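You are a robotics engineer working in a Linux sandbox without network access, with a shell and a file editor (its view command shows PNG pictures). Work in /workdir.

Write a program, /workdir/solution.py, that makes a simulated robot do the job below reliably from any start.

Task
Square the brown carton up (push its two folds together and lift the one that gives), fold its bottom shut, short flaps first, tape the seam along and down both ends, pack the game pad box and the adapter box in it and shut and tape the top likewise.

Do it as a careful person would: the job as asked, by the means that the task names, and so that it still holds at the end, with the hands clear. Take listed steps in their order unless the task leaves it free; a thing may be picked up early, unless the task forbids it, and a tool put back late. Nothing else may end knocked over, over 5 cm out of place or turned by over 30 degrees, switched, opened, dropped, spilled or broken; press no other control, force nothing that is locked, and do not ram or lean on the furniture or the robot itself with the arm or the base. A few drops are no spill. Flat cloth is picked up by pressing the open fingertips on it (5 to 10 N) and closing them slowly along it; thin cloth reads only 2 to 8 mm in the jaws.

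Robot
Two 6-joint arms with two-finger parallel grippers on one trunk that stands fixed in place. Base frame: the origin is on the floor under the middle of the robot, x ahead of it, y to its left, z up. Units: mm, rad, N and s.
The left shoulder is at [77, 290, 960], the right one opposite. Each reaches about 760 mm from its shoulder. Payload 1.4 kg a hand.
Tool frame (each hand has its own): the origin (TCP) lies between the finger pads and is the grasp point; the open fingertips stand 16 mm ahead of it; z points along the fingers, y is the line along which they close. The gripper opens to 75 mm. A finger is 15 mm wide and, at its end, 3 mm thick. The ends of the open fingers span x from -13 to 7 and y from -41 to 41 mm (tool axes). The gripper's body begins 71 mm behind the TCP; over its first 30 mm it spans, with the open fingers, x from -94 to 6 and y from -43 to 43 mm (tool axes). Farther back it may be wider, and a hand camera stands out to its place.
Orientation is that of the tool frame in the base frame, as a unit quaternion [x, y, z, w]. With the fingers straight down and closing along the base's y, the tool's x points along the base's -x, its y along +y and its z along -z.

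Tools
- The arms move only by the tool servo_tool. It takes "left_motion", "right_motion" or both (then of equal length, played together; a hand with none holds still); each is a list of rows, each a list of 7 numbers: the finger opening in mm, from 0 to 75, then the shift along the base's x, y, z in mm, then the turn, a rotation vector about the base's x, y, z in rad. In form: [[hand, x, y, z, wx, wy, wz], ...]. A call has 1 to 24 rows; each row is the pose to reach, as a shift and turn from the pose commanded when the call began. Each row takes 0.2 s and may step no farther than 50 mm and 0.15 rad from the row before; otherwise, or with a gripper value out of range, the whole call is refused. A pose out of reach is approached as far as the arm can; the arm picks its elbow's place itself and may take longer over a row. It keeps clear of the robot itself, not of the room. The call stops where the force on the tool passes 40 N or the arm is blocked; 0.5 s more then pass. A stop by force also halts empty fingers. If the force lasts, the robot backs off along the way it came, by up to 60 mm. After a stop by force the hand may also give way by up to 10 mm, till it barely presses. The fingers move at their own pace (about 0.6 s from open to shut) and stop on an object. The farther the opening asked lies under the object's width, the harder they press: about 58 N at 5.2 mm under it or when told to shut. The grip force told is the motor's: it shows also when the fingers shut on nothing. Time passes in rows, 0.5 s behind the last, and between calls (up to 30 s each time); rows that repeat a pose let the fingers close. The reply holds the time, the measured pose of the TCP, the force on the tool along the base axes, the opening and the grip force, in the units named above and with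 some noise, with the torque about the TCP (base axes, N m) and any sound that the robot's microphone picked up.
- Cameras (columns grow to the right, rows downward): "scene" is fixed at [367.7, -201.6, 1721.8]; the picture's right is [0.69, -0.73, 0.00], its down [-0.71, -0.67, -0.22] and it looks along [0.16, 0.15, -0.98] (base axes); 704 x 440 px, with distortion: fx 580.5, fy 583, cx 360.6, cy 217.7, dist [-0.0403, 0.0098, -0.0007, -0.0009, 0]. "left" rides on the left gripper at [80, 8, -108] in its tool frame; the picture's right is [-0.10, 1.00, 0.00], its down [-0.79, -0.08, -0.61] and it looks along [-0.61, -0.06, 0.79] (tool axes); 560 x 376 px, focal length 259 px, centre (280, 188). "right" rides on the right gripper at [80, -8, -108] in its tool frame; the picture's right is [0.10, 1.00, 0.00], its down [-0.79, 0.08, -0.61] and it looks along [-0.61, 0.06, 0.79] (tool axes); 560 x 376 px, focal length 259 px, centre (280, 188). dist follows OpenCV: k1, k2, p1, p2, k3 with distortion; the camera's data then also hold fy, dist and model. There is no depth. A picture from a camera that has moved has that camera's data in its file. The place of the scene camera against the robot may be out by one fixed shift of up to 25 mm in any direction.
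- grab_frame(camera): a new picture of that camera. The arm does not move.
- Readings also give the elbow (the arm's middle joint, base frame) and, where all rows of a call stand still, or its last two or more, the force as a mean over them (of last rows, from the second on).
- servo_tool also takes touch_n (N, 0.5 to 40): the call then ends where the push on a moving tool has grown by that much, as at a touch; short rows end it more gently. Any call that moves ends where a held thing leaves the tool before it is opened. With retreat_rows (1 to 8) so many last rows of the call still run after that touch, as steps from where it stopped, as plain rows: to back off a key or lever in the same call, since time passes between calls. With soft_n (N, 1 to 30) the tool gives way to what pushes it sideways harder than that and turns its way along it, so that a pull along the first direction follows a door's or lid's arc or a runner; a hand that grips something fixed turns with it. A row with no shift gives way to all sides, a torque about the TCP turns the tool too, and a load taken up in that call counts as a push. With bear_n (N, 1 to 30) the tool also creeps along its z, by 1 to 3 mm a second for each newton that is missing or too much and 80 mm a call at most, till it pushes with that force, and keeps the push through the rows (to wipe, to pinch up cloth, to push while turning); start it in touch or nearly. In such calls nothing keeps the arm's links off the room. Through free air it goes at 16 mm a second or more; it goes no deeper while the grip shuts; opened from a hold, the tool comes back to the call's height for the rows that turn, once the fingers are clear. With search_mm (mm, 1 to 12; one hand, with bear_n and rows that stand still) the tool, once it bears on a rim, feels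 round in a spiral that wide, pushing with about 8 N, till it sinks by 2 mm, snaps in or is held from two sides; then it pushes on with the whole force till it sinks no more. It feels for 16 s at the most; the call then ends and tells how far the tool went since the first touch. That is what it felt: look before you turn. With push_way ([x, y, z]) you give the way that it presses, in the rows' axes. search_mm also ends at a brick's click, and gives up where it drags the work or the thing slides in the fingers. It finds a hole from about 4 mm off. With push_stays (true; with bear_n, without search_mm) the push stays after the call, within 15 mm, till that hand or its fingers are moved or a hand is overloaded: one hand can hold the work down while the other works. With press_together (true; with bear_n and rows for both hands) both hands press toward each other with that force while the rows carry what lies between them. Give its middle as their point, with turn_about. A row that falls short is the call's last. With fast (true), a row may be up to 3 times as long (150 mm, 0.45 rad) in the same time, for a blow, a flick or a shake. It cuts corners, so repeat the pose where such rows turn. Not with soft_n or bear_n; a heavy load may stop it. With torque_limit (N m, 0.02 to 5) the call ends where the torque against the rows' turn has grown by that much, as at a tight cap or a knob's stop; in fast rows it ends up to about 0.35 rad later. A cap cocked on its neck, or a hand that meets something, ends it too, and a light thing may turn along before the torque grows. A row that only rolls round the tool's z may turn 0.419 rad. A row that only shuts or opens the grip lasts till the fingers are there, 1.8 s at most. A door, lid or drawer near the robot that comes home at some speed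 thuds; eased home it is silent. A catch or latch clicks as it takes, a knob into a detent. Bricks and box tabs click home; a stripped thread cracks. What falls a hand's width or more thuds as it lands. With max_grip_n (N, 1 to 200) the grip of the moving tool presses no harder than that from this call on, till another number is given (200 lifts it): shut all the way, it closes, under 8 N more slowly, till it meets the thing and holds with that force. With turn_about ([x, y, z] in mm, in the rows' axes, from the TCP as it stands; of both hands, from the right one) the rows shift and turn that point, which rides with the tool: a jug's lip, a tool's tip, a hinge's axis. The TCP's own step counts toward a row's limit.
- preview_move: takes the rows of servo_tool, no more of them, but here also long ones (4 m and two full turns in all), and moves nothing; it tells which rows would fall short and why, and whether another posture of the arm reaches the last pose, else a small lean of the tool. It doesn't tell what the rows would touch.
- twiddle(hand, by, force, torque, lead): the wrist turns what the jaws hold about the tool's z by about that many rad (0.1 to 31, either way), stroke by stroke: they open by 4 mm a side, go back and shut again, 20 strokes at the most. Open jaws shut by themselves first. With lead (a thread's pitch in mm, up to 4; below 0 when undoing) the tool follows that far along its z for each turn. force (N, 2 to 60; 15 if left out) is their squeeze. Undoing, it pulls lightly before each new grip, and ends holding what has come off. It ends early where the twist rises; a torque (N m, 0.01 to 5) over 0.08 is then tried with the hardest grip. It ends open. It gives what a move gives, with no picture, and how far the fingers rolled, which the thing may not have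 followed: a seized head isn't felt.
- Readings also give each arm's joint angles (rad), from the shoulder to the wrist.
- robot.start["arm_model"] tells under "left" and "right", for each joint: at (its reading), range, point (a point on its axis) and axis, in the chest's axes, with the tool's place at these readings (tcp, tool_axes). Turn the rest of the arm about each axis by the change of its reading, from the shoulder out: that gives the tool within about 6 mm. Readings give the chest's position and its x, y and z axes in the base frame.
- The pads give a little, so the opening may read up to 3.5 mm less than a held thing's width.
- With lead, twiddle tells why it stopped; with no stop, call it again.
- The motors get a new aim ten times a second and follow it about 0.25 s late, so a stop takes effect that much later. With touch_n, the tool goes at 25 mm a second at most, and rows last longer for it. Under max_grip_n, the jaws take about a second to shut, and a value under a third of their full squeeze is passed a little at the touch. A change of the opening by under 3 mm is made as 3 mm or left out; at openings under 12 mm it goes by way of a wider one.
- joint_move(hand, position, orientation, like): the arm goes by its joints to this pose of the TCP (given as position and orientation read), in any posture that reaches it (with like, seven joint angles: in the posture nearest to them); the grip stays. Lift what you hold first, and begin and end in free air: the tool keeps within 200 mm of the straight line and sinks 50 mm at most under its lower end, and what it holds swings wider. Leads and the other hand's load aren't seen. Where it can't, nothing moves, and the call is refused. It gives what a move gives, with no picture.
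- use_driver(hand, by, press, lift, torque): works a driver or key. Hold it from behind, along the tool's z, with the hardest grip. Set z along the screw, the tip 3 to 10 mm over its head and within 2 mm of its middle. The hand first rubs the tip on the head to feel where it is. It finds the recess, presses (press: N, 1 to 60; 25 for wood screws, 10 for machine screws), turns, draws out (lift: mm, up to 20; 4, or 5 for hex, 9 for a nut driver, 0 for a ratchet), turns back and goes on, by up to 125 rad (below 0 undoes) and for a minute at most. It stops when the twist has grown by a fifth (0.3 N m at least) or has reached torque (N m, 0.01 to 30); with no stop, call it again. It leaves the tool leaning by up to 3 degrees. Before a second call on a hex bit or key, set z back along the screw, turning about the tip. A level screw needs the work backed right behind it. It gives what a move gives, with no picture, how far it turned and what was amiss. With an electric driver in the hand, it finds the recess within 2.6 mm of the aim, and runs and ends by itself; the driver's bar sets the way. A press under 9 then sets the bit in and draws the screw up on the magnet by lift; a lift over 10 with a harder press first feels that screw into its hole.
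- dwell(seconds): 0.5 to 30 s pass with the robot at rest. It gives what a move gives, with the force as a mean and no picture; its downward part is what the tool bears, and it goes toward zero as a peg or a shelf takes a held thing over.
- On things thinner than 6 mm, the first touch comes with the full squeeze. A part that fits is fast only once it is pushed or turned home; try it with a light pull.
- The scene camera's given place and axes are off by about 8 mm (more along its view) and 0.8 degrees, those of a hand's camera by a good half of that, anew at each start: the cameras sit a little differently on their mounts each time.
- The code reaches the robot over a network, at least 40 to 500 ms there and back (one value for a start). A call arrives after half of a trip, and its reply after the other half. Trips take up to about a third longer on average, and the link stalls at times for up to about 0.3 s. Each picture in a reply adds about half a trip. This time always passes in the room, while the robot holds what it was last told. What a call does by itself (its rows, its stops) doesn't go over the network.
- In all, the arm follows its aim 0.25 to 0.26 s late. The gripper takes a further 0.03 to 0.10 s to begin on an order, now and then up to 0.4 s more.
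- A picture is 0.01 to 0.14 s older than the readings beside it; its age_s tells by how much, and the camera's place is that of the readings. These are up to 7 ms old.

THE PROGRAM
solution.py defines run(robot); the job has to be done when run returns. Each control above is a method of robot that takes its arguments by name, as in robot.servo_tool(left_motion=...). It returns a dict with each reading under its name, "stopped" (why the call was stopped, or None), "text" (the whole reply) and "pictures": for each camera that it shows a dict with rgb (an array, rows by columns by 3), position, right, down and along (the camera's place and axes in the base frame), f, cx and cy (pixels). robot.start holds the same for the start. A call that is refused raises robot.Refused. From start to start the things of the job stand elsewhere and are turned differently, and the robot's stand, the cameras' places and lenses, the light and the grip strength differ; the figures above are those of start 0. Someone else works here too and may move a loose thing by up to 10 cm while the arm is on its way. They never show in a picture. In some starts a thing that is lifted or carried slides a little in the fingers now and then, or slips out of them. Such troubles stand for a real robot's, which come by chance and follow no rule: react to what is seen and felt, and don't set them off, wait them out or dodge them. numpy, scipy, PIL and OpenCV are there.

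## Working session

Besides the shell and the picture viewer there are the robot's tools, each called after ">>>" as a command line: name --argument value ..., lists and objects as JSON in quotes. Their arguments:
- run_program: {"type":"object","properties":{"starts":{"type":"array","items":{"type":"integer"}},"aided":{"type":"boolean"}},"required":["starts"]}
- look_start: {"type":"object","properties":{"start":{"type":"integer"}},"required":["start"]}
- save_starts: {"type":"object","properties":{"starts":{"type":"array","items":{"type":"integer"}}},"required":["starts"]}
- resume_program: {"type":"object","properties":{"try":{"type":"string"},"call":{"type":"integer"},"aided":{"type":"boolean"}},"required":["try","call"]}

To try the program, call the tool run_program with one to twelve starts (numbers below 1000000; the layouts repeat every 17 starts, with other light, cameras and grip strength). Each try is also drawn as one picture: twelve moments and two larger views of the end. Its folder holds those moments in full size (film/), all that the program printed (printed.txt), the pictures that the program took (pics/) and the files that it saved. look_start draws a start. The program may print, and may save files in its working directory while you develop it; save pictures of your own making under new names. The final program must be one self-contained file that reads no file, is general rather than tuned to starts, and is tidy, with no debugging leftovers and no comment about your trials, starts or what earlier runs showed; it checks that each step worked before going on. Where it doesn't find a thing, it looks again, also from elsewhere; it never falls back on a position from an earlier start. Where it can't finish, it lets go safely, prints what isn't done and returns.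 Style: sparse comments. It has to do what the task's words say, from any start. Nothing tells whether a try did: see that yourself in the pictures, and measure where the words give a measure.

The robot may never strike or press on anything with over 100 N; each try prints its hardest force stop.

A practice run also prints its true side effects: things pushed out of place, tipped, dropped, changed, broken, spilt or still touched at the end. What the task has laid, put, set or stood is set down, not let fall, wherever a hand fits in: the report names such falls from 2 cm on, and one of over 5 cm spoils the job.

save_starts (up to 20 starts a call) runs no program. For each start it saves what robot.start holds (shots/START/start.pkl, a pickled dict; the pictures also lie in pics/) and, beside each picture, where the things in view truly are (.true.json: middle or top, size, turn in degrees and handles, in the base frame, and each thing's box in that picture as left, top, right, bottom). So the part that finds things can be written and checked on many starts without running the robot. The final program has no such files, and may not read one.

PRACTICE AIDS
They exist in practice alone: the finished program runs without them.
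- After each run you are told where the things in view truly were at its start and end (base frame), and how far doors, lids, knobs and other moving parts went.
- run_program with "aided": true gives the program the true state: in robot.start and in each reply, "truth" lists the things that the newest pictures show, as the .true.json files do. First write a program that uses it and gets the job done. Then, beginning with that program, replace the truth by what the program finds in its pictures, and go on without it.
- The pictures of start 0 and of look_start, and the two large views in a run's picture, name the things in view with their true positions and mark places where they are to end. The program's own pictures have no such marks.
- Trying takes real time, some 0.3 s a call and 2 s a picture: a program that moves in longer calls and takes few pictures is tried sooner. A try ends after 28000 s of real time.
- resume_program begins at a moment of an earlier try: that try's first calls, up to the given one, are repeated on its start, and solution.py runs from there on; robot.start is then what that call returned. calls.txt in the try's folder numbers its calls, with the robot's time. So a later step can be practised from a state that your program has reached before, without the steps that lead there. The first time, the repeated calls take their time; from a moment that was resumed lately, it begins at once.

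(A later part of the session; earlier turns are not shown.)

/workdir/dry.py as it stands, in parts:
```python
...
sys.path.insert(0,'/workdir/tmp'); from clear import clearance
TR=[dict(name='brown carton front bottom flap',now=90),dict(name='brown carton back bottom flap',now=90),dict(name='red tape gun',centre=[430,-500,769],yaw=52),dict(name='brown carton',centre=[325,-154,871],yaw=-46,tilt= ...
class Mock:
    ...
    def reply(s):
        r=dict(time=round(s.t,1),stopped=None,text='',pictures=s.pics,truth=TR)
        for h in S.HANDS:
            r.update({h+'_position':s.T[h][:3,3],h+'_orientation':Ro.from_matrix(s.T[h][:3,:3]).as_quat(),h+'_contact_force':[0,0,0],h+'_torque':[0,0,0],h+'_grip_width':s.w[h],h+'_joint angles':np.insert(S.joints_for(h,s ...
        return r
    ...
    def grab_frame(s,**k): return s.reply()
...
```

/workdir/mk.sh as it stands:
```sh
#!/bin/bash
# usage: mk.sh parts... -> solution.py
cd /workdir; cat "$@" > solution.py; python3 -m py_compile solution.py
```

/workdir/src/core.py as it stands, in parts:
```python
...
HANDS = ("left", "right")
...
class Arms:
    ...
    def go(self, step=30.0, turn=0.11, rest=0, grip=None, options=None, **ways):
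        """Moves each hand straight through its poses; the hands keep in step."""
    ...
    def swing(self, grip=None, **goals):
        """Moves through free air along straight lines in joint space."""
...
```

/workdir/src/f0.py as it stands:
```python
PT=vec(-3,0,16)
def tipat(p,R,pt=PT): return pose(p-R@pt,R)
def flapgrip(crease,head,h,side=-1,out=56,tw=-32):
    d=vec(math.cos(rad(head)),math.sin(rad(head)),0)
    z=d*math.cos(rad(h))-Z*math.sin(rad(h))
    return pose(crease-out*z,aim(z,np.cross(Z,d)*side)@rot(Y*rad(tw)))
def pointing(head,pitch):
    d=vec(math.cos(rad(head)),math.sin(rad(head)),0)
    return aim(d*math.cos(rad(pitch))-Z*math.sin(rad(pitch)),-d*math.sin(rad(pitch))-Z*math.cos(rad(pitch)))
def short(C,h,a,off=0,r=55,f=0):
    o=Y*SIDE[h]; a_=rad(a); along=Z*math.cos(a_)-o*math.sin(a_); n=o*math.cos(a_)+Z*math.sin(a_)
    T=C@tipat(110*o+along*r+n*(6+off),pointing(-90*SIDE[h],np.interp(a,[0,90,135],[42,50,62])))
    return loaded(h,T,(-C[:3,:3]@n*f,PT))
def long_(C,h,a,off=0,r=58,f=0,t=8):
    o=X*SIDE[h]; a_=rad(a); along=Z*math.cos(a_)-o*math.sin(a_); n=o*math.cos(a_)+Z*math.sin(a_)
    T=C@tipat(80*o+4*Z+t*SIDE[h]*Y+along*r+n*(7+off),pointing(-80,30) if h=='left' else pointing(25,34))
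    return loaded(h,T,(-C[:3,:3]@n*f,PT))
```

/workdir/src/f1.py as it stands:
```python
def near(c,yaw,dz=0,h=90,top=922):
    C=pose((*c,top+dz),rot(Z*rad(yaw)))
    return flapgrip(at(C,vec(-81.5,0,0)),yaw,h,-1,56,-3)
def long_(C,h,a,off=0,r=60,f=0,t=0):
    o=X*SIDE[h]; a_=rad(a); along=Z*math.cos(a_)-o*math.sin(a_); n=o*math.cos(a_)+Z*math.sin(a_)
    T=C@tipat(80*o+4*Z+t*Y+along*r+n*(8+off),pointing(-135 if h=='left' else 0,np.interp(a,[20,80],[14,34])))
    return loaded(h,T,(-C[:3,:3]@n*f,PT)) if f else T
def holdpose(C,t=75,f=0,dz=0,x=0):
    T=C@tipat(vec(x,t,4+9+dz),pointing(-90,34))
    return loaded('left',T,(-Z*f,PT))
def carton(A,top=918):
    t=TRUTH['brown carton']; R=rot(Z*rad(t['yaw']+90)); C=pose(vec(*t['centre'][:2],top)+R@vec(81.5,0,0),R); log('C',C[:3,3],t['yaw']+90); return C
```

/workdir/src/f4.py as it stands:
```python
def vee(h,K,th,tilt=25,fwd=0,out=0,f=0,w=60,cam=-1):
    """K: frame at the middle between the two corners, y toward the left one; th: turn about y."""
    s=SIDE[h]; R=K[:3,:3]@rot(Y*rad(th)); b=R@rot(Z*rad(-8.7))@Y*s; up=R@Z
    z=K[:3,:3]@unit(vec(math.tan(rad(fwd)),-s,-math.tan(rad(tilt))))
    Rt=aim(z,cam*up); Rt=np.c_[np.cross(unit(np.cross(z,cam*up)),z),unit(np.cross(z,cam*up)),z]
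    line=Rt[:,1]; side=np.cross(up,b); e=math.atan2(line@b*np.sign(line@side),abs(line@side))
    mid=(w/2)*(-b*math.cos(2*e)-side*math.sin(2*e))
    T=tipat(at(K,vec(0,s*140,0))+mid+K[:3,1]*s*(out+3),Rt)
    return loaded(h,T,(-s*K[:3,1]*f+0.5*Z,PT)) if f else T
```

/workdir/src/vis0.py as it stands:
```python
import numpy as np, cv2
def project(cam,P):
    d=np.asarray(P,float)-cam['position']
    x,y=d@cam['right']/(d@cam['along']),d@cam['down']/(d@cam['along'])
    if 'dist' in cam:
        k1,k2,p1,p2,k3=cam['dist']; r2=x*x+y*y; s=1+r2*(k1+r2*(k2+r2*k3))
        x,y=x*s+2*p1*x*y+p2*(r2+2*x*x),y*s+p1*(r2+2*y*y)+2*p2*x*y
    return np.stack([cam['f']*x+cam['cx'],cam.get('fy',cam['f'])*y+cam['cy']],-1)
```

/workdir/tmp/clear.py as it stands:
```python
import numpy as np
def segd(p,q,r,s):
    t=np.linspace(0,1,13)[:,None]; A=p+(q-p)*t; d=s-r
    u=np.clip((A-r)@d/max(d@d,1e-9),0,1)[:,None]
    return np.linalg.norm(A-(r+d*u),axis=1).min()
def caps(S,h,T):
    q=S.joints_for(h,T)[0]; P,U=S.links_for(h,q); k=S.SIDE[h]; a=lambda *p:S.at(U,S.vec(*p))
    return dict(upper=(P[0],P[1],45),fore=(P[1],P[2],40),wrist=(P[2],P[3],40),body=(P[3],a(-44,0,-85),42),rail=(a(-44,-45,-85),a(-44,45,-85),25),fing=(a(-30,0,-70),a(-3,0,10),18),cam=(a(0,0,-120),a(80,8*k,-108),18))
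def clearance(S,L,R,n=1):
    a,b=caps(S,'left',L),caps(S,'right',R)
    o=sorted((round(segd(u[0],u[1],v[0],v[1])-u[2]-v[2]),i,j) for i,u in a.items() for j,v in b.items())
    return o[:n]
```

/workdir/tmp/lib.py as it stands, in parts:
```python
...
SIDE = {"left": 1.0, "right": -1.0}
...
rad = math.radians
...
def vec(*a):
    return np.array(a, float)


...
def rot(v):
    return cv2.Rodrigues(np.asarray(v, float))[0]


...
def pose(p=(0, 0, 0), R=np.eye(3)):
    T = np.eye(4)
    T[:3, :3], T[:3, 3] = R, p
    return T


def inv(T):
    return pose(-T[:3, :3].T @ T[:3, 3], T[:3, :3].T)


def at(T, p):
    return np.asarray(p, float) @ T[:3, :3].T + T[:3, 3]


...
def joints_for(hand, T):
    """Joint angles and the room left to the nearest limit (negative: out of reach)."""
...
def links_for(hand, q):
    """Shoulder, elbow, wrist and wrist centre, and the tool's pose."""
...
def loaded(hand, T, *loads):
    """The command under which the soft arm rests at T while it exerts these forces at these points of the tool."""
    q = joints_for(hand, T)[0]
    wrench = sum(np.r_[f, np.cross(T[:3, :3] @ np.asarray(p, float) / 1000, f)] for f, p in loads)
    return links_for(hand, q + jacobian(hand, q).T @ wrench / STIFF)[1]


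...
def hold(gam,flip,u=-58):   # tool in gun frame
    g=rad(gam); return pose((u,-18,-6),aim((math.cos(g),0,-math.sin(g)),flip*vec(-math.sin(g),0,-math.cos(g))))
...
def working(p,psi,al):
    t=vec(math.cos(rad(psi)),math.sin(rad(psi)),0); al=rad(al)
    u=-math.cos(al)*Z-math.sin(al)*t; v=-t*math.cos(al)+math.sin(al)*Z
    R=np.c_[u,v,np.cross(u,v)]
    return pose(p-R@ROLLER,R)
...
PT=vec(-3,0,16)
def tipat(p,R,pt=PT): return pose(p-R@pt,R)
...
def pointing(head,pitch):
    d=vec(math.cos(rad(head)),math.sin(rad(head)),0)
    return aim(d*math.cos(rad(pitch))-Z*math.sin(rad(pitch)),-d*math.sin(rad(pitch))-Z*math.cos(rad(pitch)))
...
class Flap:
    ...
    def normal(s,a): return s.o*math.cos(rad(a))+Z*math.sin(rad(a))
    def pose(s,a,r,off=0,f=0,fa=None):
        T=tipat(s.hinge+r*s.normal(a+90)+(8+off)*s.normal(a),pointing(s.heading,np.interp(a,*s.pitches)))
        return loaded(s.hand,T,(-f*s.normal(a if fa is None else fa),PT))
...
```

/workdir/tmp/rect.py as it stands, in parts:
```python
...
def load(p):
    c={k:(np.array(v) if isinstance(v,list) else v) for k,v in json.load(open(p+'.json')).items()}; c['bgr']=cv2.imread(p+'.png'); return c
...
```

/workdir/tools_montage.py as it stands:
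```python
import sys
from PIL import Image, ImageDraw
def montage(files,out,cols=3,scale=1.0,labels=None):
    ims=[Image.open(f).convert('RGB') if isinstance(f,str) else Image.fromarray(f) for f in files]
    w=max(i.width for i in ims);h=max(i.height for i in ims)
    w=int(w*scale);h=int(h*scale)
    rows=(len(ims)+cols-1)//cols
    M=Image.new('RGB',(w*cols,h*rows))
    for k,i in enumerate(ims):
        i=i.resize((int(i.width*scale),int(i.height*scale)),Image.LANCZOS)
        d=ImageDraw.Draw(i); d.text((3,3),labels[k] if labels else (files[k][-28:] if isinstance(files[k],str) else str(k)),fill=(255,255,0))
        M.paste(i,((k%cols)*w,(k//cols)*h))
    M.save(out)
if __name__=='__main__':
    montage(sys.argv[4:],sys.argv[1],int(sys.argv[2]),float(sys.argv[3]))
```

```bash
cd /workdir
cat src/core.py src/gun0.py src/f0.py src/f1.py src/f2.py src/f4.py > tmp/lib.py; cat > tmp/s5.py <<'E'
from lib import *
import lib as S, itertools,sys
from clear import caps
def segs(d): return [(np.array(v[0]),np.array(v[1]),v[2],k) for k,v in d.items()]
def pts(d):
    P=[];R=[]
    for a,b,r,k in segs(d):
        n=max(2,int(np.linalg.norm(b-a)/25)+1); P+=list(a+(b-a)*np.linspace(0,1,n)[:,None]); R+=[r]*n
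    return np.array(P),np.array(R)
def dist(a,b): return (np.linalg.norm(a[0][:,None]-b[0][None],axis=2)-a[1][:,None]-b[1][None]).min()
def guncaps(Gp):
    a=lambda *p:at(Gp,vec(*p))
    return dict(h=(a(-140,-18,0),a(-28,-18,0),20),roll=(a(36,8,-5),a(36,8,5),58),head=(a(60,-20,0),a(141,-45,0),30))
res=[]
for top,psi,cx,cy,gam in itertools.product((918,),(115,125,135),(380,410),(-200,-150,-100),(70,80)):
    C=pose((cx,cy,top),rot(Z*rad(psi-90))); H=hold(gam,-1)
    path=[(-125,-50,15),(-125,0,20),(-90,12,33),(0,12,38),(60,12,38),(113,12,45),(125,0,53),(125,-55,53),(125,-55,35)]
    Gs=[working(at(C,vec(0,s,z+7)),psi,al) for s,z,al in path]; Ts=[g@H for g in Gs]
    m=min(joints_for('right',T)[1] for T in Ts); wx=min(links_for('right',joints_for('right',T)[0])[0][3][0] for T in Ts)
    if m<0.05 or wx<60: print(top,psi,cx,cy,gam,'no',round(m,2),round(wx)); continue
    Rp=[pts(caps(S,'right',T)) for T in Ts[4:]]; Rp=(np.vstack([r[0] for r in Rp]),np.hstack([r[1] for r in Rp]))
    Gp=[pts(guncaps(g)) for g in Gs[4:]]; Gp=(np.vstack([r[0] for r in Gp]),np.hstack([r[1] for r in Gp]))
    best=[]
    for x,t,hd,p in itertools.product((45,60),(-70,-40,-10),range(-130,-30,15),(45,55,65)):
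        T=tipat(at(C,vec(x,t,9)),pointing(hd,p)); q,ml=joints_for('left',T)
        if ml<0.12: continue
        U=loaded('left',T,(-Z*18+C[:3,1]*3.5,PT)); q2,m2=joints_for('left',U)
        L=pts(caps(S,'left',T)); L2=pts(caps(S,'left',U))
        best.append((round(min(dist(L,Rp)-30,dist(L2,Rp)-30,dist(L,Gp))),round(dist(L,Rp)),round(dist(L,Gp)),x,t,hd,p,round(min(ml,m2),2),round(abs(q2-q).max(),2)))
    print(top,psi,cx,cy,gam,round(m,2),round(wx),sorted(best)[::-1][:1],[b for b in sorted(best)[::-1] if b[6]>=55][:1])
E
cd tmp; time python3 s5.py
```

```text
918 115 380 -200 70 0.33 112 [(-68, -27, -51, 45, -10, -70, 45, np.float64(0.49), np.float64(0.33))] []
918 115 380 -200 80 0.42 108 [(-69, -28, -51, 45, -10, -70, 45, np.float64(0.49), np.float64(0.33))] []
918 115 380 -150 70 0.31 112 [(-66, -36, -54, 45, -10, -100, 45, np.float64(0.25), np.float64(0.23))] [(-78, -48, -53, 60, -10, -70, 55, np.float64(0.29), np.float64(0.27))]
918 115 380 -150 80 0.4 108 [(-67, -22, -54, 45, -10, -100, 45, np.float64(0.25), np.float64(0.23))] [(-76, -32, -53, 60, -10, -70, 55, np.float64(0.29), np.float64(0.27))]
918 115 380 -100 70 0.3 112 [(-75, -40, -40, 60, -10, -70, 45, np.float64(0.8), np.float64(0.31))] [(-92, -57, -49, 60, -10, -100, 55, np.float64(0.14), np.float64(0.18))]
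918 115 380 -100 80 0.38 108 [(-66, -21, -45, 60, -10, -85, 45, np.float64(0.65), np.float64(0.26))] [(-80, -38, -50, 60, -10, -55, 55, np.float64(0.58), np.float64(0.28))]
918 115 410 -200 70 0.4 142 [(-76, -43, -52, 45, -10, -70, 45, np.float64(0.21), np.float64(0.33))] []
918 115 410 -200 80 0.5 138 [(-75, -36, -57, 60, -10, -55, 45, np.float64(0.27), np.float64(0.34))] []
918 115 410 -150 70 0.37 142 [(-75, -45, -44, 60, -10, -85, 45, np.float64(0.27), np.float64(0.27))] [(-99, -69, -50, 45, -10, -55, 55, np.float64(0.18), np.float64(0.28))]
918 115 410 -150 80 0.47 138 [(-70, -28, -53, 45, -10, -85, 45, np.float64(0.37), np.float64(0.28))] [(-90, -54, -50, 45, -10, -55, 55, np.float64(0.18), np.float64(0.28))]
918 115 410 -100 70 0.36 142 [(-84, -53, -44, 60, -10, -70, 45, np.float64(0.73), np.float64(0.31))] [(-104, -74, -43, 60, -40, -55, 55, np.float64(0.2), np.float64(0.28))]
918 115 410 -100 80 0.45 138 [(-76, -41, -51, 45, -10, -70, 45, np.float64(0.75), np.float64(0.31))] [(-92, -56, -50, 45, -10, -55, 55, np.float64(0.53), np.float64(0.28))]
918 125 380 -200 70 0.39 72 [(-27, 17, -27, 60, -10, -85, 45, np.float64(0.29), np.float64(0.3))] []
918 125 380 -200 80 0.49 72 [(-27, 16, -27, 60, -10, -85, 45, np.float64(0.29), np.float64(0.3))] []
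918 125 380 -150 70 0.38 72 [(-25, 16, -17, 60, -10, -100, 45, np.float64(0.26), np.float64(0.22))] [(-44, 0, -25, 60, -10, -85, 55, np.float64(0.19), np.float64(0.24))]
918 125 380 -150 80 0.48 72 [(-26, 15, -17, 60, -10, -100, 45, np.float64(0.26), np.float64(0.22))] [(-44, -1, -25, 60, -10, -85, 55, np.float64(0.19), np.float64(0.24))]
918 125 380 -100 70 0.38 72 [(-33, 3, -31, 60, -10, -100, 45, np.float64(0.41), np.float64(0.2))] [(-49, -8, -38, 60, -10, -85, 55, np.float64(0.41), np.float64(0.23))]
918 125 380 -100 80 0.48 72 [(-33, 14, -31, 60, -10, -100, 45, np.float64(0.41), np.float64(0.2))] [(-50, 7, -38, 60, -10, -85, 55, np.float64(0.41), np.float64(0.23))]
918 125 410 -200 70 0.47 102 [(-47, -3, -32, 60, -10, -70, 45, np.float64(0.27), np.float64(0.33))] []
918 125 410 -200 80 0.55 102 [(-47, -4, -32, 60, -10, -70, 45, np.float64(0.27), np.float64(0.33))] []
918 125 410 -150 70 0.46 102 [(-40, 5, -27, 60, -10, -85, 45, np.float64(0.39), np.float64(0.28))] [(-65, -17, -48, 45, -10, -70, 55, np.float64(0.16), np.float64(0.27))]
918 125 410 -150 80 0.57 102 [(-41, 4, -27, 60, -10, -85, 45, np.float64(0.39), np.float64(0.28))] [(-67, -19, -48, 45, -10, -70, 55, np.float64(0.16), np.float64(0.27))]
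918 125 410 -100 70 0.44 102 [(-47, -7, -41, 60, -10, -100, 45, np.float64(0.24), np.float64(0.19))] [(-64, -22, -55, 60, -10, -85, 55, np.float64(0.27), np.float64(0.22))]
918 125 410 -100 80 0.56 102 [(-48, -5, -41, 60, -10, -100, 45, np.float64(0.24), np.float64(0.19))] [(-64, -11, -55, 60, -10, -85, 55, np.float64(0.27), np.float64(0.22))]
918 135 380 -200 70 no 0.44 42
918 135 380 -200 80 no 0.35 46
918 135 380 -150 70 no 0.45 42
918 135 380 -150 80 no 0.52 46
918 135 380 -100 70 no 0.46 42
918 135 380 -100 80 no 0.57 46
918 135 410 -200 70 0.52 72 [(-20, 11, -20, 60, -40, -55, 45, np.float64(0.14), np.float64(0.35))] []
918 135 410 -200 80 0.34 76 [(-20, 10, -20, 60, -40, -55, 45, np.float64(0.14), np.float64(0.35))] []
918 135 410 -150 70 0.54 72 [(-12, 26, -8, 60, -40, -70, 45, np.float64(0.45), np.float64(0.32))] [(-25, 22, -25, 60, -10, -70, 55, np.float64(0.25), np.float64(0.27))]
918 135 410 -150 80 0.51 76 [(-11, 24, -11, 45, -40, -85, 45, np.float64(0.15), np.float64(0.28))] [(-25, 21, -25, 60, -10, -70, 55, np.float64(0.25), np.float64(0.27))]
918 135 410 -100 70 0.54 72 [(-8, 35, -8, 60, -10, -100, 45, np.float64(0.31), np.float64(0.19))] [(-24, 23, -24, 60, -10, -85, 55, np.float64(0.33), np.float64(0.22))]
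918 135 410 -100 80 0.67 76 [(-8, 34, -8, 60, -10, -100, 45, np.float64(0.31), np.float64(0.19))] [(-24, 22, -24, 60, -10, -85, 55, np.float64(0.33), np.float64(0.22))]
real	0m2.379s
user	0m2.509s
sys	0m0.040s
```

```bash
cd /workdir; cat > tmp/geo.py <<'E'
from lib import *
import lib as S
from clear import caps
def pts(d):
    P=[];R=[]
    for k,(a,b,r) in d.items():
        n=max(2,int(np.linalg.norm(b-a)/25)+1); P+=list(a+(b-a)*np.linspace(0,1,n)[:,None]); R+=[r]*n
    return np.array(P),np.array(R)
def cat(L): return np.vstack([r[0] for r in L]),np.hstack([r[1] for r in L])
def dist(a,b): return (np.linalg.norm(a[0][:,None]-b[0][None],axis=2)-a[1][:,None]-b[1][None]).min()
def hand(h,T,w=0):
    P=[];R=[]
    for t in np.linspace(0,1,5):
        for y in (-w/2,w/2): P.append((-3-35*t,y,10-81*t)); R.append(8+14*t)
    for x in (-88,-44,0):
        for y in (-37,0,37):
            for z in (-77,-100): P.append((x,y,z)); R.append(7)
    for z in (-120,-145,-166): P.append((-44,0,z)); R.append(42)
    for x in (10,45): P.append((x,4,-120)); R.append(12)
    P.append((85,8*SIDE[h],-115)); R.append(26)
    c=caps(S,h,T); return cat([(at(T,np.array(P,float)),np.array(R,float)),pts({k:c[k] for k in('upper','fore','wrist')})])
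def seg2(p,a,b):
    a,b=np.array(a,float),np.array(b,float); t=np.clip((p-a)@(b-a)/((b-a)@(b-a)+1e-9),0,1); return np.linalg.norm(p-a-t[:,None]*(b-a),axis=1)
def gund(Gp,L):
    p=at(inv(Gp),L[0]); d=1e9
    for a,b,r,w in (((36.5,8.5),(36.5,8.5),56,32),((60,-20),(135,-38),26,32),((-140,-18),(-28,-18),14,18)):
        d=np.minimum(d,np.hypot(np.maximum(seg2(p[:,:2],a,b)-r,0),np.maximum(abs(p[:,2])-w,0)))
    return (d-L[1]).min()
E
cat > tmp/s5.py <<'E'
from geo import *
import itertools,sys
for top,psi,cx,cy,gam in itertools.product((918,838),(120,130),(400,),(-160,-100),(75,)):
    C=pose((cx,cy,top),rot(Z*rad(psi-90))); H=hold(gam,-1)
    path=[(-125,-50,15),(-125,0,20),(-90,12,33),(0,12,38),(60,12,38),(90,12,42),(113,12,45),(125,0,53),(125,-55,53),(125,-55,35)]
    Gs=[working(at(C,vec(0,s,z+7)),psi,al) for s,z,al in path]; Ts=[g@H for g in Gs]
    m=min(joints_for('right',T)[1] for T in Ts); wx=min(links_for('right',joints_for('right',T)[0])[0][3][0] for T in Ts)
    Rp=cat([pts(caps(S,'right',T)) for T in Ts[4:]])
    best=[]
    for x,t,hd,p,ro in itertools.product((68,),(-40,0,40,80),range(-130,-10,15),(30,40,50,60),(-60,-30,0,30,60)):
        T=tipat(at(C,vec(x,t,9)),pointing(hd,p)@rot(Z*rad(ro))); q,ml=joints_for('left',T)
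        if ml<0.12: continue
        U=loaded('left',T,(-Z*16+C[:3,1]*3.5,PT)); q2,m2=joints_for('left',U)
        if abs(q2-q).max()>0.28 or m2<0.05: continue
        L=pts(caps(S,'left',T)); L2=pts(caps(S,'left',U)); Lh=hand('left',T)
        a=min(dist(L,Rp),dist(L2,Rp)); g=min(gund(g,Lh) for g in Gs[4:])
        best.append((round(min(a-35,g)),round(a),round(g),x,t,hd,p,ro,round(float(min(ml,m2)),2),round(float(abs(q2-q).max()),2)))
    best=sorted(best)[::-1]
    print(top,psi,cx,cy,gam,round(m,2),round(wx))
    for b in best[:2]+[b for b in best if b[7]==0][:1]+[b for b in best if b[6]>=50][:1]: print('     ',b)
E
cd tmp; time python3 s5.py
```

```text
918 120 400 -160 75 0.44 109
      (10, 45, 17, 68, 80, -100, 30, -60, 0.56, 0.21)
      (4, 39, 15, 68, 80, -100, 30, -30, 0.58, 0.2)
      (1, 36, 5, 68, 80, -115, 30, 0, 0.28, 0.24)
      (-10, 25, -3, 68, 80, -85, 50, -60, 0.62, 0.18)
918 120 400 -100 75 0.42 109
      (-10, 25, -2, 68, 80, -85, 30, -60, 0.64, 0.19)
      (-11, 24, -3, 68, 80, -85, 40, -60, 0.8, 0.19)
      (-12, 23, 0, 68, 80, -100, 30, 0, 0.53, 0.21)
      (-23, 12, -13, 68, 80, -85, 50, -60, 0.63, 0.17)
918 130 400 -160 75 0.53 76
      (33, 75, 33, 68, 80, -115, 30, 30, 0.13, 0.23)
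      (33, 73, 33, 68, 80, -115, 30, 0, 0.36, 0.23)
      (33, 73, 33, 68, 80, -115, 30, 0, 0.36, 0.23)
      (23, 58, 31, 68, 80, -100, 50, -60, 0.43, 0.17)
918 130 400 -100 75 0.52 76
      (32, 69, 32, 68, 80, -100, 30, -60, 0.52, 0.23)
      (28, 63, 32, 68, 80, -100, 30, -30, 0.53, 0.21)
      (22, 57, 32, 68, 80, -100, 30, 0, 0.54, 0.2)
      (11, 46, 16, 68, 80, -100, 50, -60, 0.45, 0.18)
838 120 400 -160 75 0.44 109
      (22, 57, 31, 68, 80, -100, 30, -60, 0.56, 0.21)
      (17, 52, 30, 68, 80, -115, 30, 0, 0.49, 0.24)
      (17, 52, 30, 68, 80, -115, 30, 0, 0.49, 0.24)
      (2, 37, 18, 68, 80, -100, 50, -60, 0.65, 0.18)
838 120 400 -100 75 0.42 109
      (1, 36, 16, 68, 80, -100, 30, 0, 0.53, 0.21)
      (0, 35, 7, 68, 80, -85, 30, -60, 0.64, 0.19)
      (1, 36, 16, 68, 80, -100, 30, 0, 0.53, 0.21)
      (-9, 26, -3, 68, 80, -85, 50, -60, 0.91, 0.17)
838 130 400 -160 75 0.45 76
      (34, 69, 41, 68, 0, -100, 30, -60, 0.56, 0.19)
      (33, 88, 33, 68, 80, -115, 30, -60, 0.49, 0.25)
      (33, 77, 33, 68, 80, -115, 30, 0, 0.5, 0.23)
      (31, 67, 31, 68, 80, -100, 50, -60, 0.71, 0.17)
838 130 400 -100 75 0.52 76
      (32, 74, 32, 68, 80, -100, 30, -60, 0.52, 0.23)
      (32, 73, 32, 68, 80, -100, 30, -30, 0.53, 0.21)
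      (32, 67, 33, 68, 80, -115, 30, 0, 0.42, 0.24)
      (27, 62, 31, 68, 80, -100, 50, -60, 0.72, 0.18)
real	0m6.756s
user	0m6.894s
sys	0m0.020s
```

```bash
cd /workdir; cat > tmp/s5.py <<'E'
from geo import *
import itertools,sys
for top,psi,cx,cy,gam in itertools.product((918,838),(140,150,160,170),(400,),(-140,-60,10),(70,85)):
    C=pose((cx,cy,top),rot(Z*rad(psi-90))); H=hold(gam,-1)
    path=[(-140,-50,15),(-125,0,20),(-90,12,33),(0,12,38),(60,12,38),(90,12,42),(113,12,45),(125,0,52),(125,-50,52),(125,-50,35)]
    Gs=[working(at(C,vec(0,s,z+7)),psi,al) for s,z,al in path]; Ts=[g@H for g in Gs]
    ms=[joints_for('right',T)[1] for T in Ts]; m=min(ms); W=min((links_for('right',joints_for('right',T)[0])[0][3] for T in Ts),key=lambda p:p[0])
    print(top,psi,cx,cy,gam,round(m,2),int(np.argmin(ms)),W.round(),'end',at(Gs[-2],vec(-153,-18,0)).round(),end=' ')
    if m<0.05: print(); continue
    Rp=cat([pts(caps(S,'right',T)) for T in Ts[5:]])
    best=[]
    for x,t,hd,p,ro in itertools.product((10,),(-60,-30),range(-130,-40,15),(40,50),(0,)):
        T=tipat(at(C,vec(x,t,9)),pointing(hd,p)@rot(Z*rad(ro))); q,ml=joints_for('left',T)
        if ml<0.12: continue
        U=loaded('left',T,(-Z*16+C[:3,1]*3.5,PT)); q2,m2=joints_for('left',U)
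        if abs(q2-q).max()>0.3 or m2<0.05: continue
        L=pts(caps(S,'left',T)); L2=pts(caps(S,'left',U)); Lh=hand('left',T)
        a=min(dist(L,Rp),dist(L2,Rp)); g=min(gund(g,Lh) for g in Gs[5:])
        best.append((round(min(a-35,g)),round(a),round(g),x,t,hd,p,ro,round(float(min(ml,m2)),2),round(float(abs(q2-q).max()),2)))
    print(sorted(best)[::-1][:1])
E
cd tmp; time python3 s5.py
```

```text
918 140 400 -140 70 0.57 7 [  53.  -25. 1134.] end [ 142.   77. 1082.] [(2, 37, 26, 10, -30, -100, 40, 0, 0.32, 0.23)]
918 140 400 -140 85 0.38 8 [  64.  -61. 1109.] end [ 142.   77. 1082.] [(3, 38, 26, 10, -30, -100, 40, 0, 0.32, 0.23)]
918 140 400 -60 70 0.57 7 [  53.   55. 1134.] end [ 142.  157. 1082.] [(-18, 17, 11, 10, -30, -100, 40, 0, 0.55, 0.2)]
918 140 400 -60 85 0.65 9 [  64.   19. 1109.] end [ 142.  157. 1082.] [(-18, 17, 11, 10, -30, -100, 40, 0, 0.55, 0.2)]
918 140 400 10 70 0.58 7 [  53.  125. 1134.] end [ 142.  227. 1082.] [(-34, 1, -31, 10, -30, -100, 40, 0, 0.51, 0.17)]
918 140 400 10 85 0.76 8 [  64.   89. 1109.] end [ 142.  227. 1082.] [(-31, 4, -31, 10, -30, -100, 40, 0, 0.51, 0.17)]
918 150 400 -140 70 0.44 8 [  38.  -88. 1084.] end [ 108.   29. 1082.] [(37, 74, 37, 10, -30, -100, 40, 0, 0.34, 0.23)]
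918 150 400 -140 85 0.2 8 [  55. -121. 1059.] end [ 108.   29. 1082.] [(37, 74, 37, 10, -30, -100, 40, 0, 0.34, 0.23)]
918 150 400 -60 70 0.69 7 [  38.   -8. 1134.] end [ 108.  109. 1082.] [(18, 53, 37, 10, -30, -100, 40, 0, 0.54, 0.2)]
918 150 400 -60 85 0.45 8 [  55.  -41. 1109.] end [ 108.  109. 1082.] [(18, 53, 37, 10, -30, -100, 40, 0, 0.54, 0.2)]
918 150 400 10 70 0.7 7 [  38.   62. 1134.] end [ 108.  179. 1082.] [(-3, 32, 26, 10, -30, -100, 40, 0, 0.5, 0.16)]
918 150 400 10 85 0.69 8 [  55.   29. 1109.] end [ 108.  179. 1082.] [(-5, 30, 26, 10, -30, -100, 40, 0, 0.5, 0.16)]
918 160 400 -140 70 0.29 8 [  35. -151. 1134.] end [  83.  -25. 1082.] [(58, 104, 58, 10, -60, -85, 40, 0, 0.49, 0.27)]
918 160 400 -140 85 0.09 8 [  57. -181. 1109.] end [  83.  -25. 1082.] [(58, 106, 58, 10, -60, -85, 40, 0, 0.49, 0.27)]
918 160 400 -60 70 0.47 8 [  35.  -71. 1134.] end [  83.   55. 1082.] [(56, 91, 72, 10, -60, -100, 40, 0, 0.43, 0.19)]
918 160 400 -60 85 0.25 8 [  57. -101. 1059.] end [  83.   55. 1082.] [(57, 92, 72, 10, -60, -100, 40, 0, 0.43, 0.19)]
918 160 400 10 70 0.7 8 [ 3.500e+01 -1.000e+00  1.134e+03] end [  83.  125. 1082.] [(36, 71, 42, 10, -30, -100, 40, 0, 0.49, 0.16)]
918 160 400 10 85 0.48 8 [  57.  -31. 1109.] end [  83.  125. 1082.] [(36, 71, 42, 10, -30, -100, 40, 0, 0.49, 0.16)]
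918 170 400 -140 70 0.23 8 [  42. -214. 1134.] end [  68.  -81. 1082.] [(69, 141, 69, 10, -60, -85, 40, 0, 0.56, 0.27)]
918 170 400 -140 85 -0.03 8 [  70. -240. 1059.] end [  68.  -81. 1082.] 
918 170 400 -60 70 0.3 8 [  42. -134. 1134.] end [ 6.800e+01 -1.000e+00  1.082e+03] [(76, 130, 76, 10, -60, -100, 40, 0, 0.43, 0.18)]
918 170 400 -60 85 0.11 8 [  70. -160. 1109.] end [ 6.800e+01 -1.000e+00  1.082e+03] [(76, 131, 76, 10, -60, -100, 40, 0, 0.43, 0.18)]
918 170 400 10 70 0.48 8 [  42.  -64. 1084.] end [  68.   69. 1082.] [(70, 105, 76, 10, -60, -100, 40, 0, 0.39, 0.15)]
918 170 400 10 85 0.28 8 [  70.  -90. 1109.] end [  68.   69. 1082.] [(70, 105, 76, 10, -60, -100, 40, 0, 0.39, 0.15)]
838 140 400 -140 70 0.43 9 [  53.  -25. 1054.] end [ 142.   77. 1002.] [(3, 38, 26, 10, -30, -100, 40, 0, 0.65, 0.23)]
838 140 400 -140 85 0.18 8 [  64.  -61. 1029.] end [ 142.   77. 1002.] [(3, 38, 26, 10, -30, -100, 40, 0, 0.65, 0.23)]
838 140 400 -60 70 0.57 7 [  53.   55. 1004.] end [ 142.  157. 1002.] [(-1, 34, 19, 10, -30, -100, 40, 0, 0.76, 0.2)]
838 140 400 -60 85 0.31 8 [  64.   19. 1029.] end [ 142.  157. 1002.] [(-2, 33, 19, 10, -30, -100, 40, 0, 0.76, 0.2)]
838 140 400 10 70 0.58 7 [  53.  125. 1004.] end [ 142.  227. 1002.] [(-27, 8, -11, 10, -30, -85, 40, 0, 0.84, 0.23)]
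838 140 400 10 85 0.46 8 [  64.   89. 1029.] end [ 142.  227. 1002.] [(-17, 25, -17, 10, -30, -85, 50, 0, 0.88, 0.21)]
838 150 400 -140 70 0.22 8 [  38.  -88. 1004.] end [ 108.   29. 1002.] [(41, 76, 63, 10, -60, -100, 40, 0, 0.25, 0.22)]
838 150 400 -140 85 0.01 8 [  55. -121. 1029.] end [ 108.   29. 1002.] 
838 150 400 -60 70 0.51 9 [  38.   -8. 1054.] end [ 108.  109. 1002.] [(31, 66, 37, 10, -30, -100, 40, 0, 0.75, 0.2)]
838 150 400 -60 85 0.2 8 [  55.  -41. 1029.] end [ 108.  109. 1002.] [(31, 66, 37, 10, -30, -100, 40, 0, 0.75, 0.2)]
838 150 400 10 70 0.7 7 [  38.   62. 1054.] end [ 108.  179. 1002.] [(21, 56, 27, 10, -30, -100, 40, 0, 0.7, 0.16)]
838 150 400 10 85 0.32 8 [  55.   29. 1029.] end [ 108.  179. 1002.] [(19, 54, 27, 10, -30, -100, 40, 0, 0.7, 0.16)]
838 160 400 -140 70 0.02 8 [  35. -151. 1054.] end [  83.  -25. 1002.] 
838 160 400 -140 85 -0.2 8 [  57. -181. 1029.] end [  83.  -25. 1002.] 
838 160 400 -60 70 0.27 8 [  35.  -71. 1054.] end [  83.   55. 1002.] [(66, 101, 72, 10, -60, -100, 40, 0, 0.71, 0.19)]
838 160 400 -60 85 0.09 8 [  57. -101. 1029.] end [  83.   55. 1002.] [(66, 101, 72, 10, -60, -100, 40, 0, 0.71, 0.19)]
838 160 400 10 70 0.54 8 [ 3.500e+01 -1.000e+00  1.054e+03] end [  83.  125. 1002.] [(48, 83, 58, 10, -60, -85, 40, 0, 0.82, 0.23)]
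838 160 400 10 85 0.2 8 [  57.  -31. 1029.] end [  83.  125. 1002.] [(48, 83, 58, 10, -60, -85, 40, 0, 0.82, 0.23)]
838 170 400 -140 70 -0.09 8 [  42. -214. 1054.] end [  68.  -81. 1002.] 
838 170 400 -140 85 -0.63 8 [  70. -240. 1029.] end [  68.  -81. 1002.] 
838 170 400 -60 70 0.05 8 [  42. -134. 1054.] end [ 6.800e+01 -1.000e+00  1.002e+03] 
838 170 400 -60 85 -0.13 8 [  70. -160. 1029.] end [ 6.800e+01 -1.000e+00  1.002e+03] 
838 170 400 10 70 0.29 8 [  42.  -64. 1054.] end [  68.   69. 1002.] [(76, 120, 76, 10, -60, -100, 40, 0, 0.67, 0.15)]
838 170 400 10 85 0.11 8 [  70.  -90. 1029.] end [  68.   69. 1002.] [(76, 120, 76, 10, -60, -100, 40, 0, 0.67, 0.15)]
real	0m1.896s
user	0m1.996s
sys	0m0.052s
```

```bash
cd /workdir; cat tmp/rect.py; cat > tmp/r2.py <<'E'
import pickle,sys,numpy as np,cv2
sys.path.insert(0,'/workdir/src'); sys.path.insert(0,'/workdir')
from vis0 import project
from tools_montage import montage
ims=[];L=[2,5,0,9,12,15,7,10,1]
for s in L:
    c=pickle.load(open(f'/workdir/shots/{s}/start.pkl','rb'))['pictures']['scene']
    c={k:np.array(v) if isinstance(v,list) else v for k,v in c.items()}
    xs=np.arange(950,50,-2.5); ys=np.arange(650,-750,-2.5); P=np.stack(np.broadcast_arrays(xs[:,None],ys[None],740.),-1)
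    uv=project(c,P).astype(np.float32); im=cv2.remap(c['rgb'],uv[...,0],uv[...,1],cv2.INTER_LINEAR)
    for x in range(100,950,100): im[int((950-x)/2.5),::4]=(255,255,0) if x!=400 else (255,0,0)
    for y in range(-700,650,100): im[::4,int((650-y)/2.5)]=(255,255,0) if y else (255,0,0)
    ims.append(im)
montage(ims,'/workdir/tmp/a.png',3,1.0,[str(s) for s in L])
E
python3 tmp/r2.py
```

```text
import sys,json,numpy as np,cv2
sys.path.insert(0,'/workdir/src'); from vis0 import project
def load(p):
    c={k:(np.array(v) if isinstance(v,list) else v) for k,v in json.load(open(p+'.json')).items()}; c['bgr']=cv2.imread(p+'.png'); return c
def rect(c,o,u,v,ur,vr,s=3,grid=10):
    U,V=np.meshgrid(np.arange(ur[0],ur[1],1/s),np.arange(vr[0],vr[1],1/s))
    px=project(c,np.array(o)+U[...,None]*u+V[...,None]*v).astype(np.float32)
    im=cv2.remap(c['bgr'],px[...,0],px[...,1],cv2.INTER_CUBIC)
    for g in range(0,vr[1],grid): cv2.putText(im,str(g),(2,int((g-vr[0])*s)+4),0,0.4,(255,255,255)); cv2.line(im,(28,int((g-vr[0])*s)),(45,int((g-vr[0])*s)),(255,255,255))
    return im
```

View /workdir/tmp/a.png

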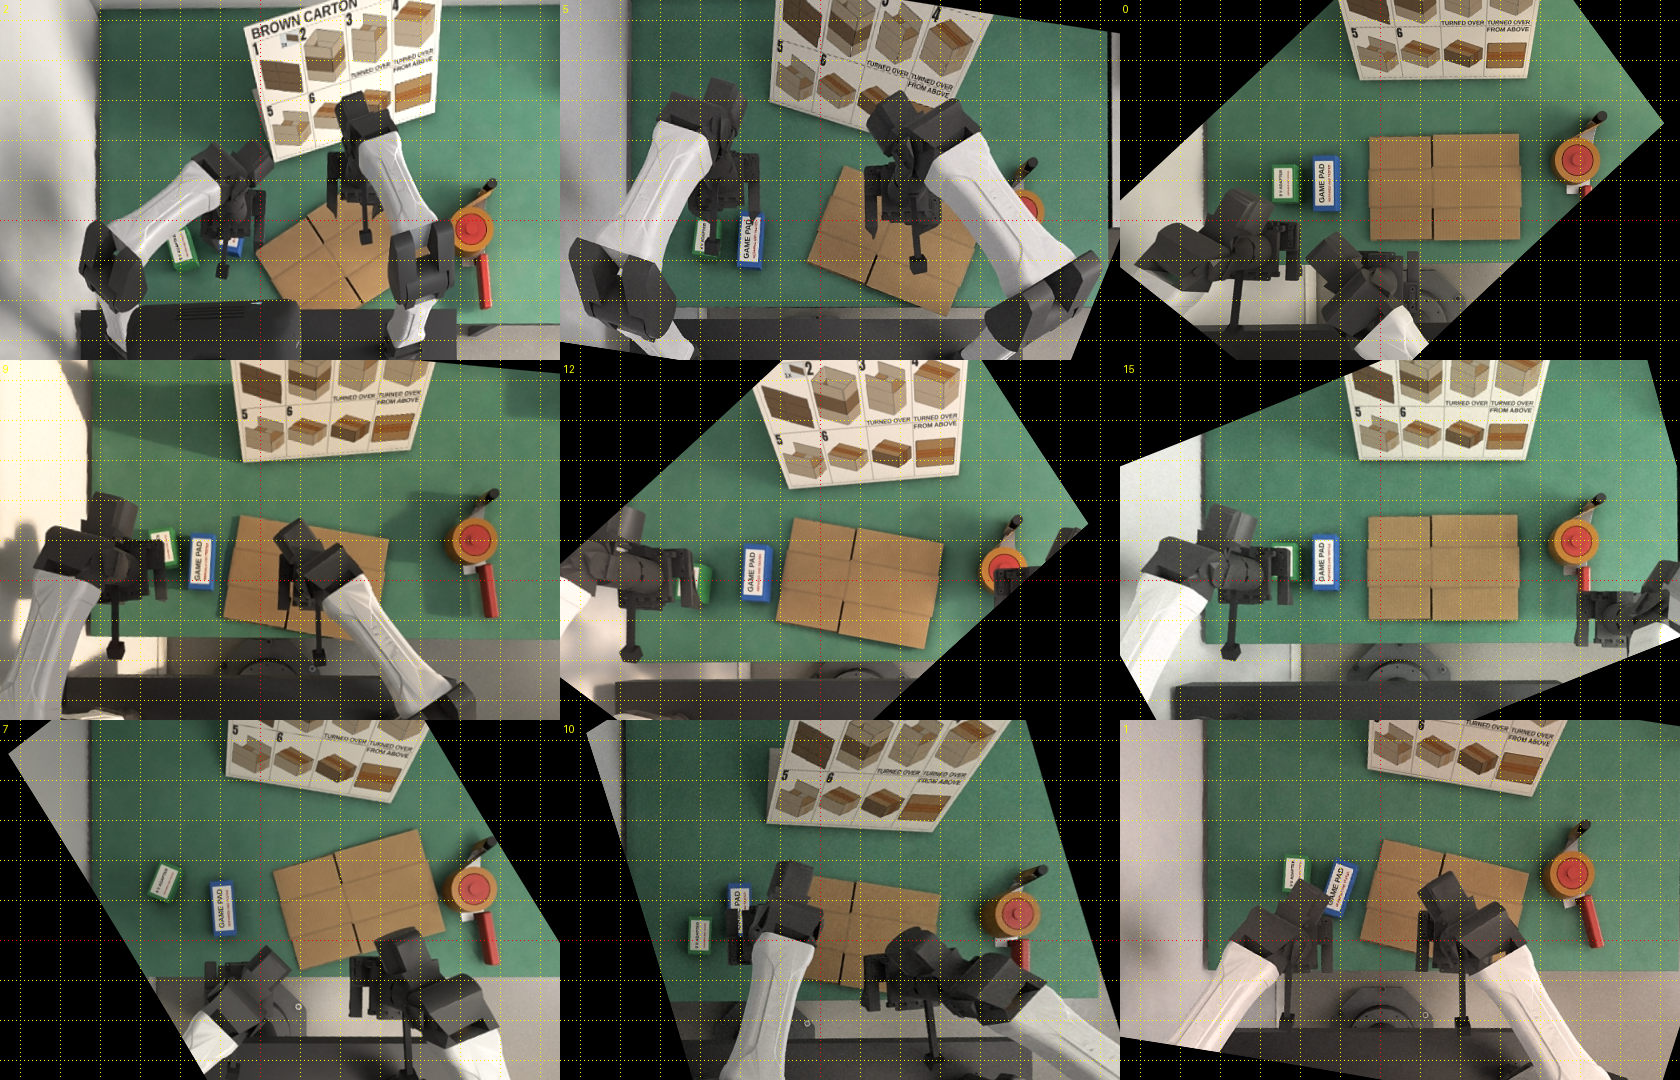

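```bash
cd /workdir
cat > src/c1.py <<'E'
PARK={'left':tipat(vec(230,290,990),pointing(0,85)),'right':tipat(vec(200,-400,990),pointing(-20,85))}
def run(robot):
    A=Arms(robot); out=[]
    def shot(c):
        r=robot.grab_frame(camera=c); p=r['pictures'][c]
        out.append(dict(cam=c,pic={k:(cv2.imencode('.png',v)[1] if k=='rgb' else v) for k,v in p.items()},truth=r.get('truth'),now=dict(A.now),cmd=dict(A.cmd),q=dict(A.q),w=dict(A.width)))
    A.swing(**PARK); A.go(rest=1,**PARK); shot('scene')
    t=[t for t in out[-1]['truth'] if t['name']=='brown carton'][0]; c=vec(*t['centre'][:2],742)+rot(Z*rad(t['yaw']))@vec(80,0,0)
    rng=np.random.default_rng(1)
    for h in HANDS:
        k=SIDE[h]; Ts=[]
        while len(Ts)<9:
            R=pointing(rng.uniform(-110,110),rng.uniform(55,120))@rot(Z*rng.uniform(-1.3,1.3))
            al=R@vec(-.61,-.06*k,.79); T=pose(c+rng.normal(0,30,3)*vec(1,1,0)-al*rng.uniform(290,380)-R@vec(80,8*k,-108),R)
            q,m=joints_for(h,T); P=links_for(h,q)[0]
            if m>0.15 and T[2,3]>850 and al[2]<-0.6 and 230<T[0,3]<480 and P[3][0]>150 and P[3][1]<280 and -240<T[1,3]*k+60 and at(T,vec(80,0,-108))[0]>150: Ts.append(T)
        for i,T in enumerate(Ts):
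            A.swing(**{h:T}); A.go(rest=1,**{h:T}); shot(h)
            if i%3==0: shot('scene')
        A.swing(**{h:PARK[h]})
    pickle.dump(out,open('cal.pkl','wb'))
E
./mk.sh src/core.py src/dbg.py src/gun0.py src/f0.py src/c1.py; sed -i "s/dict(name='brown carton',centre=\[325,-154,871\],yaw=-46,tilt=90)/dict(name='brown carton',centre=eval(os.environ.get('CEN','[325,-154,871]')),yaw=float(os.environ.get('YAW',-46)),tilt=90)/" dry.py; sed -i 's/pictures=s.pics/pictures={**{h:s.pics["scene"] for h in S.HANDS},**s.pics}/' dry.py; CEN=[440,-85,742] YAW=-90 python3 dry.py
```

```text
dry run done: 40 calls, t=69
```

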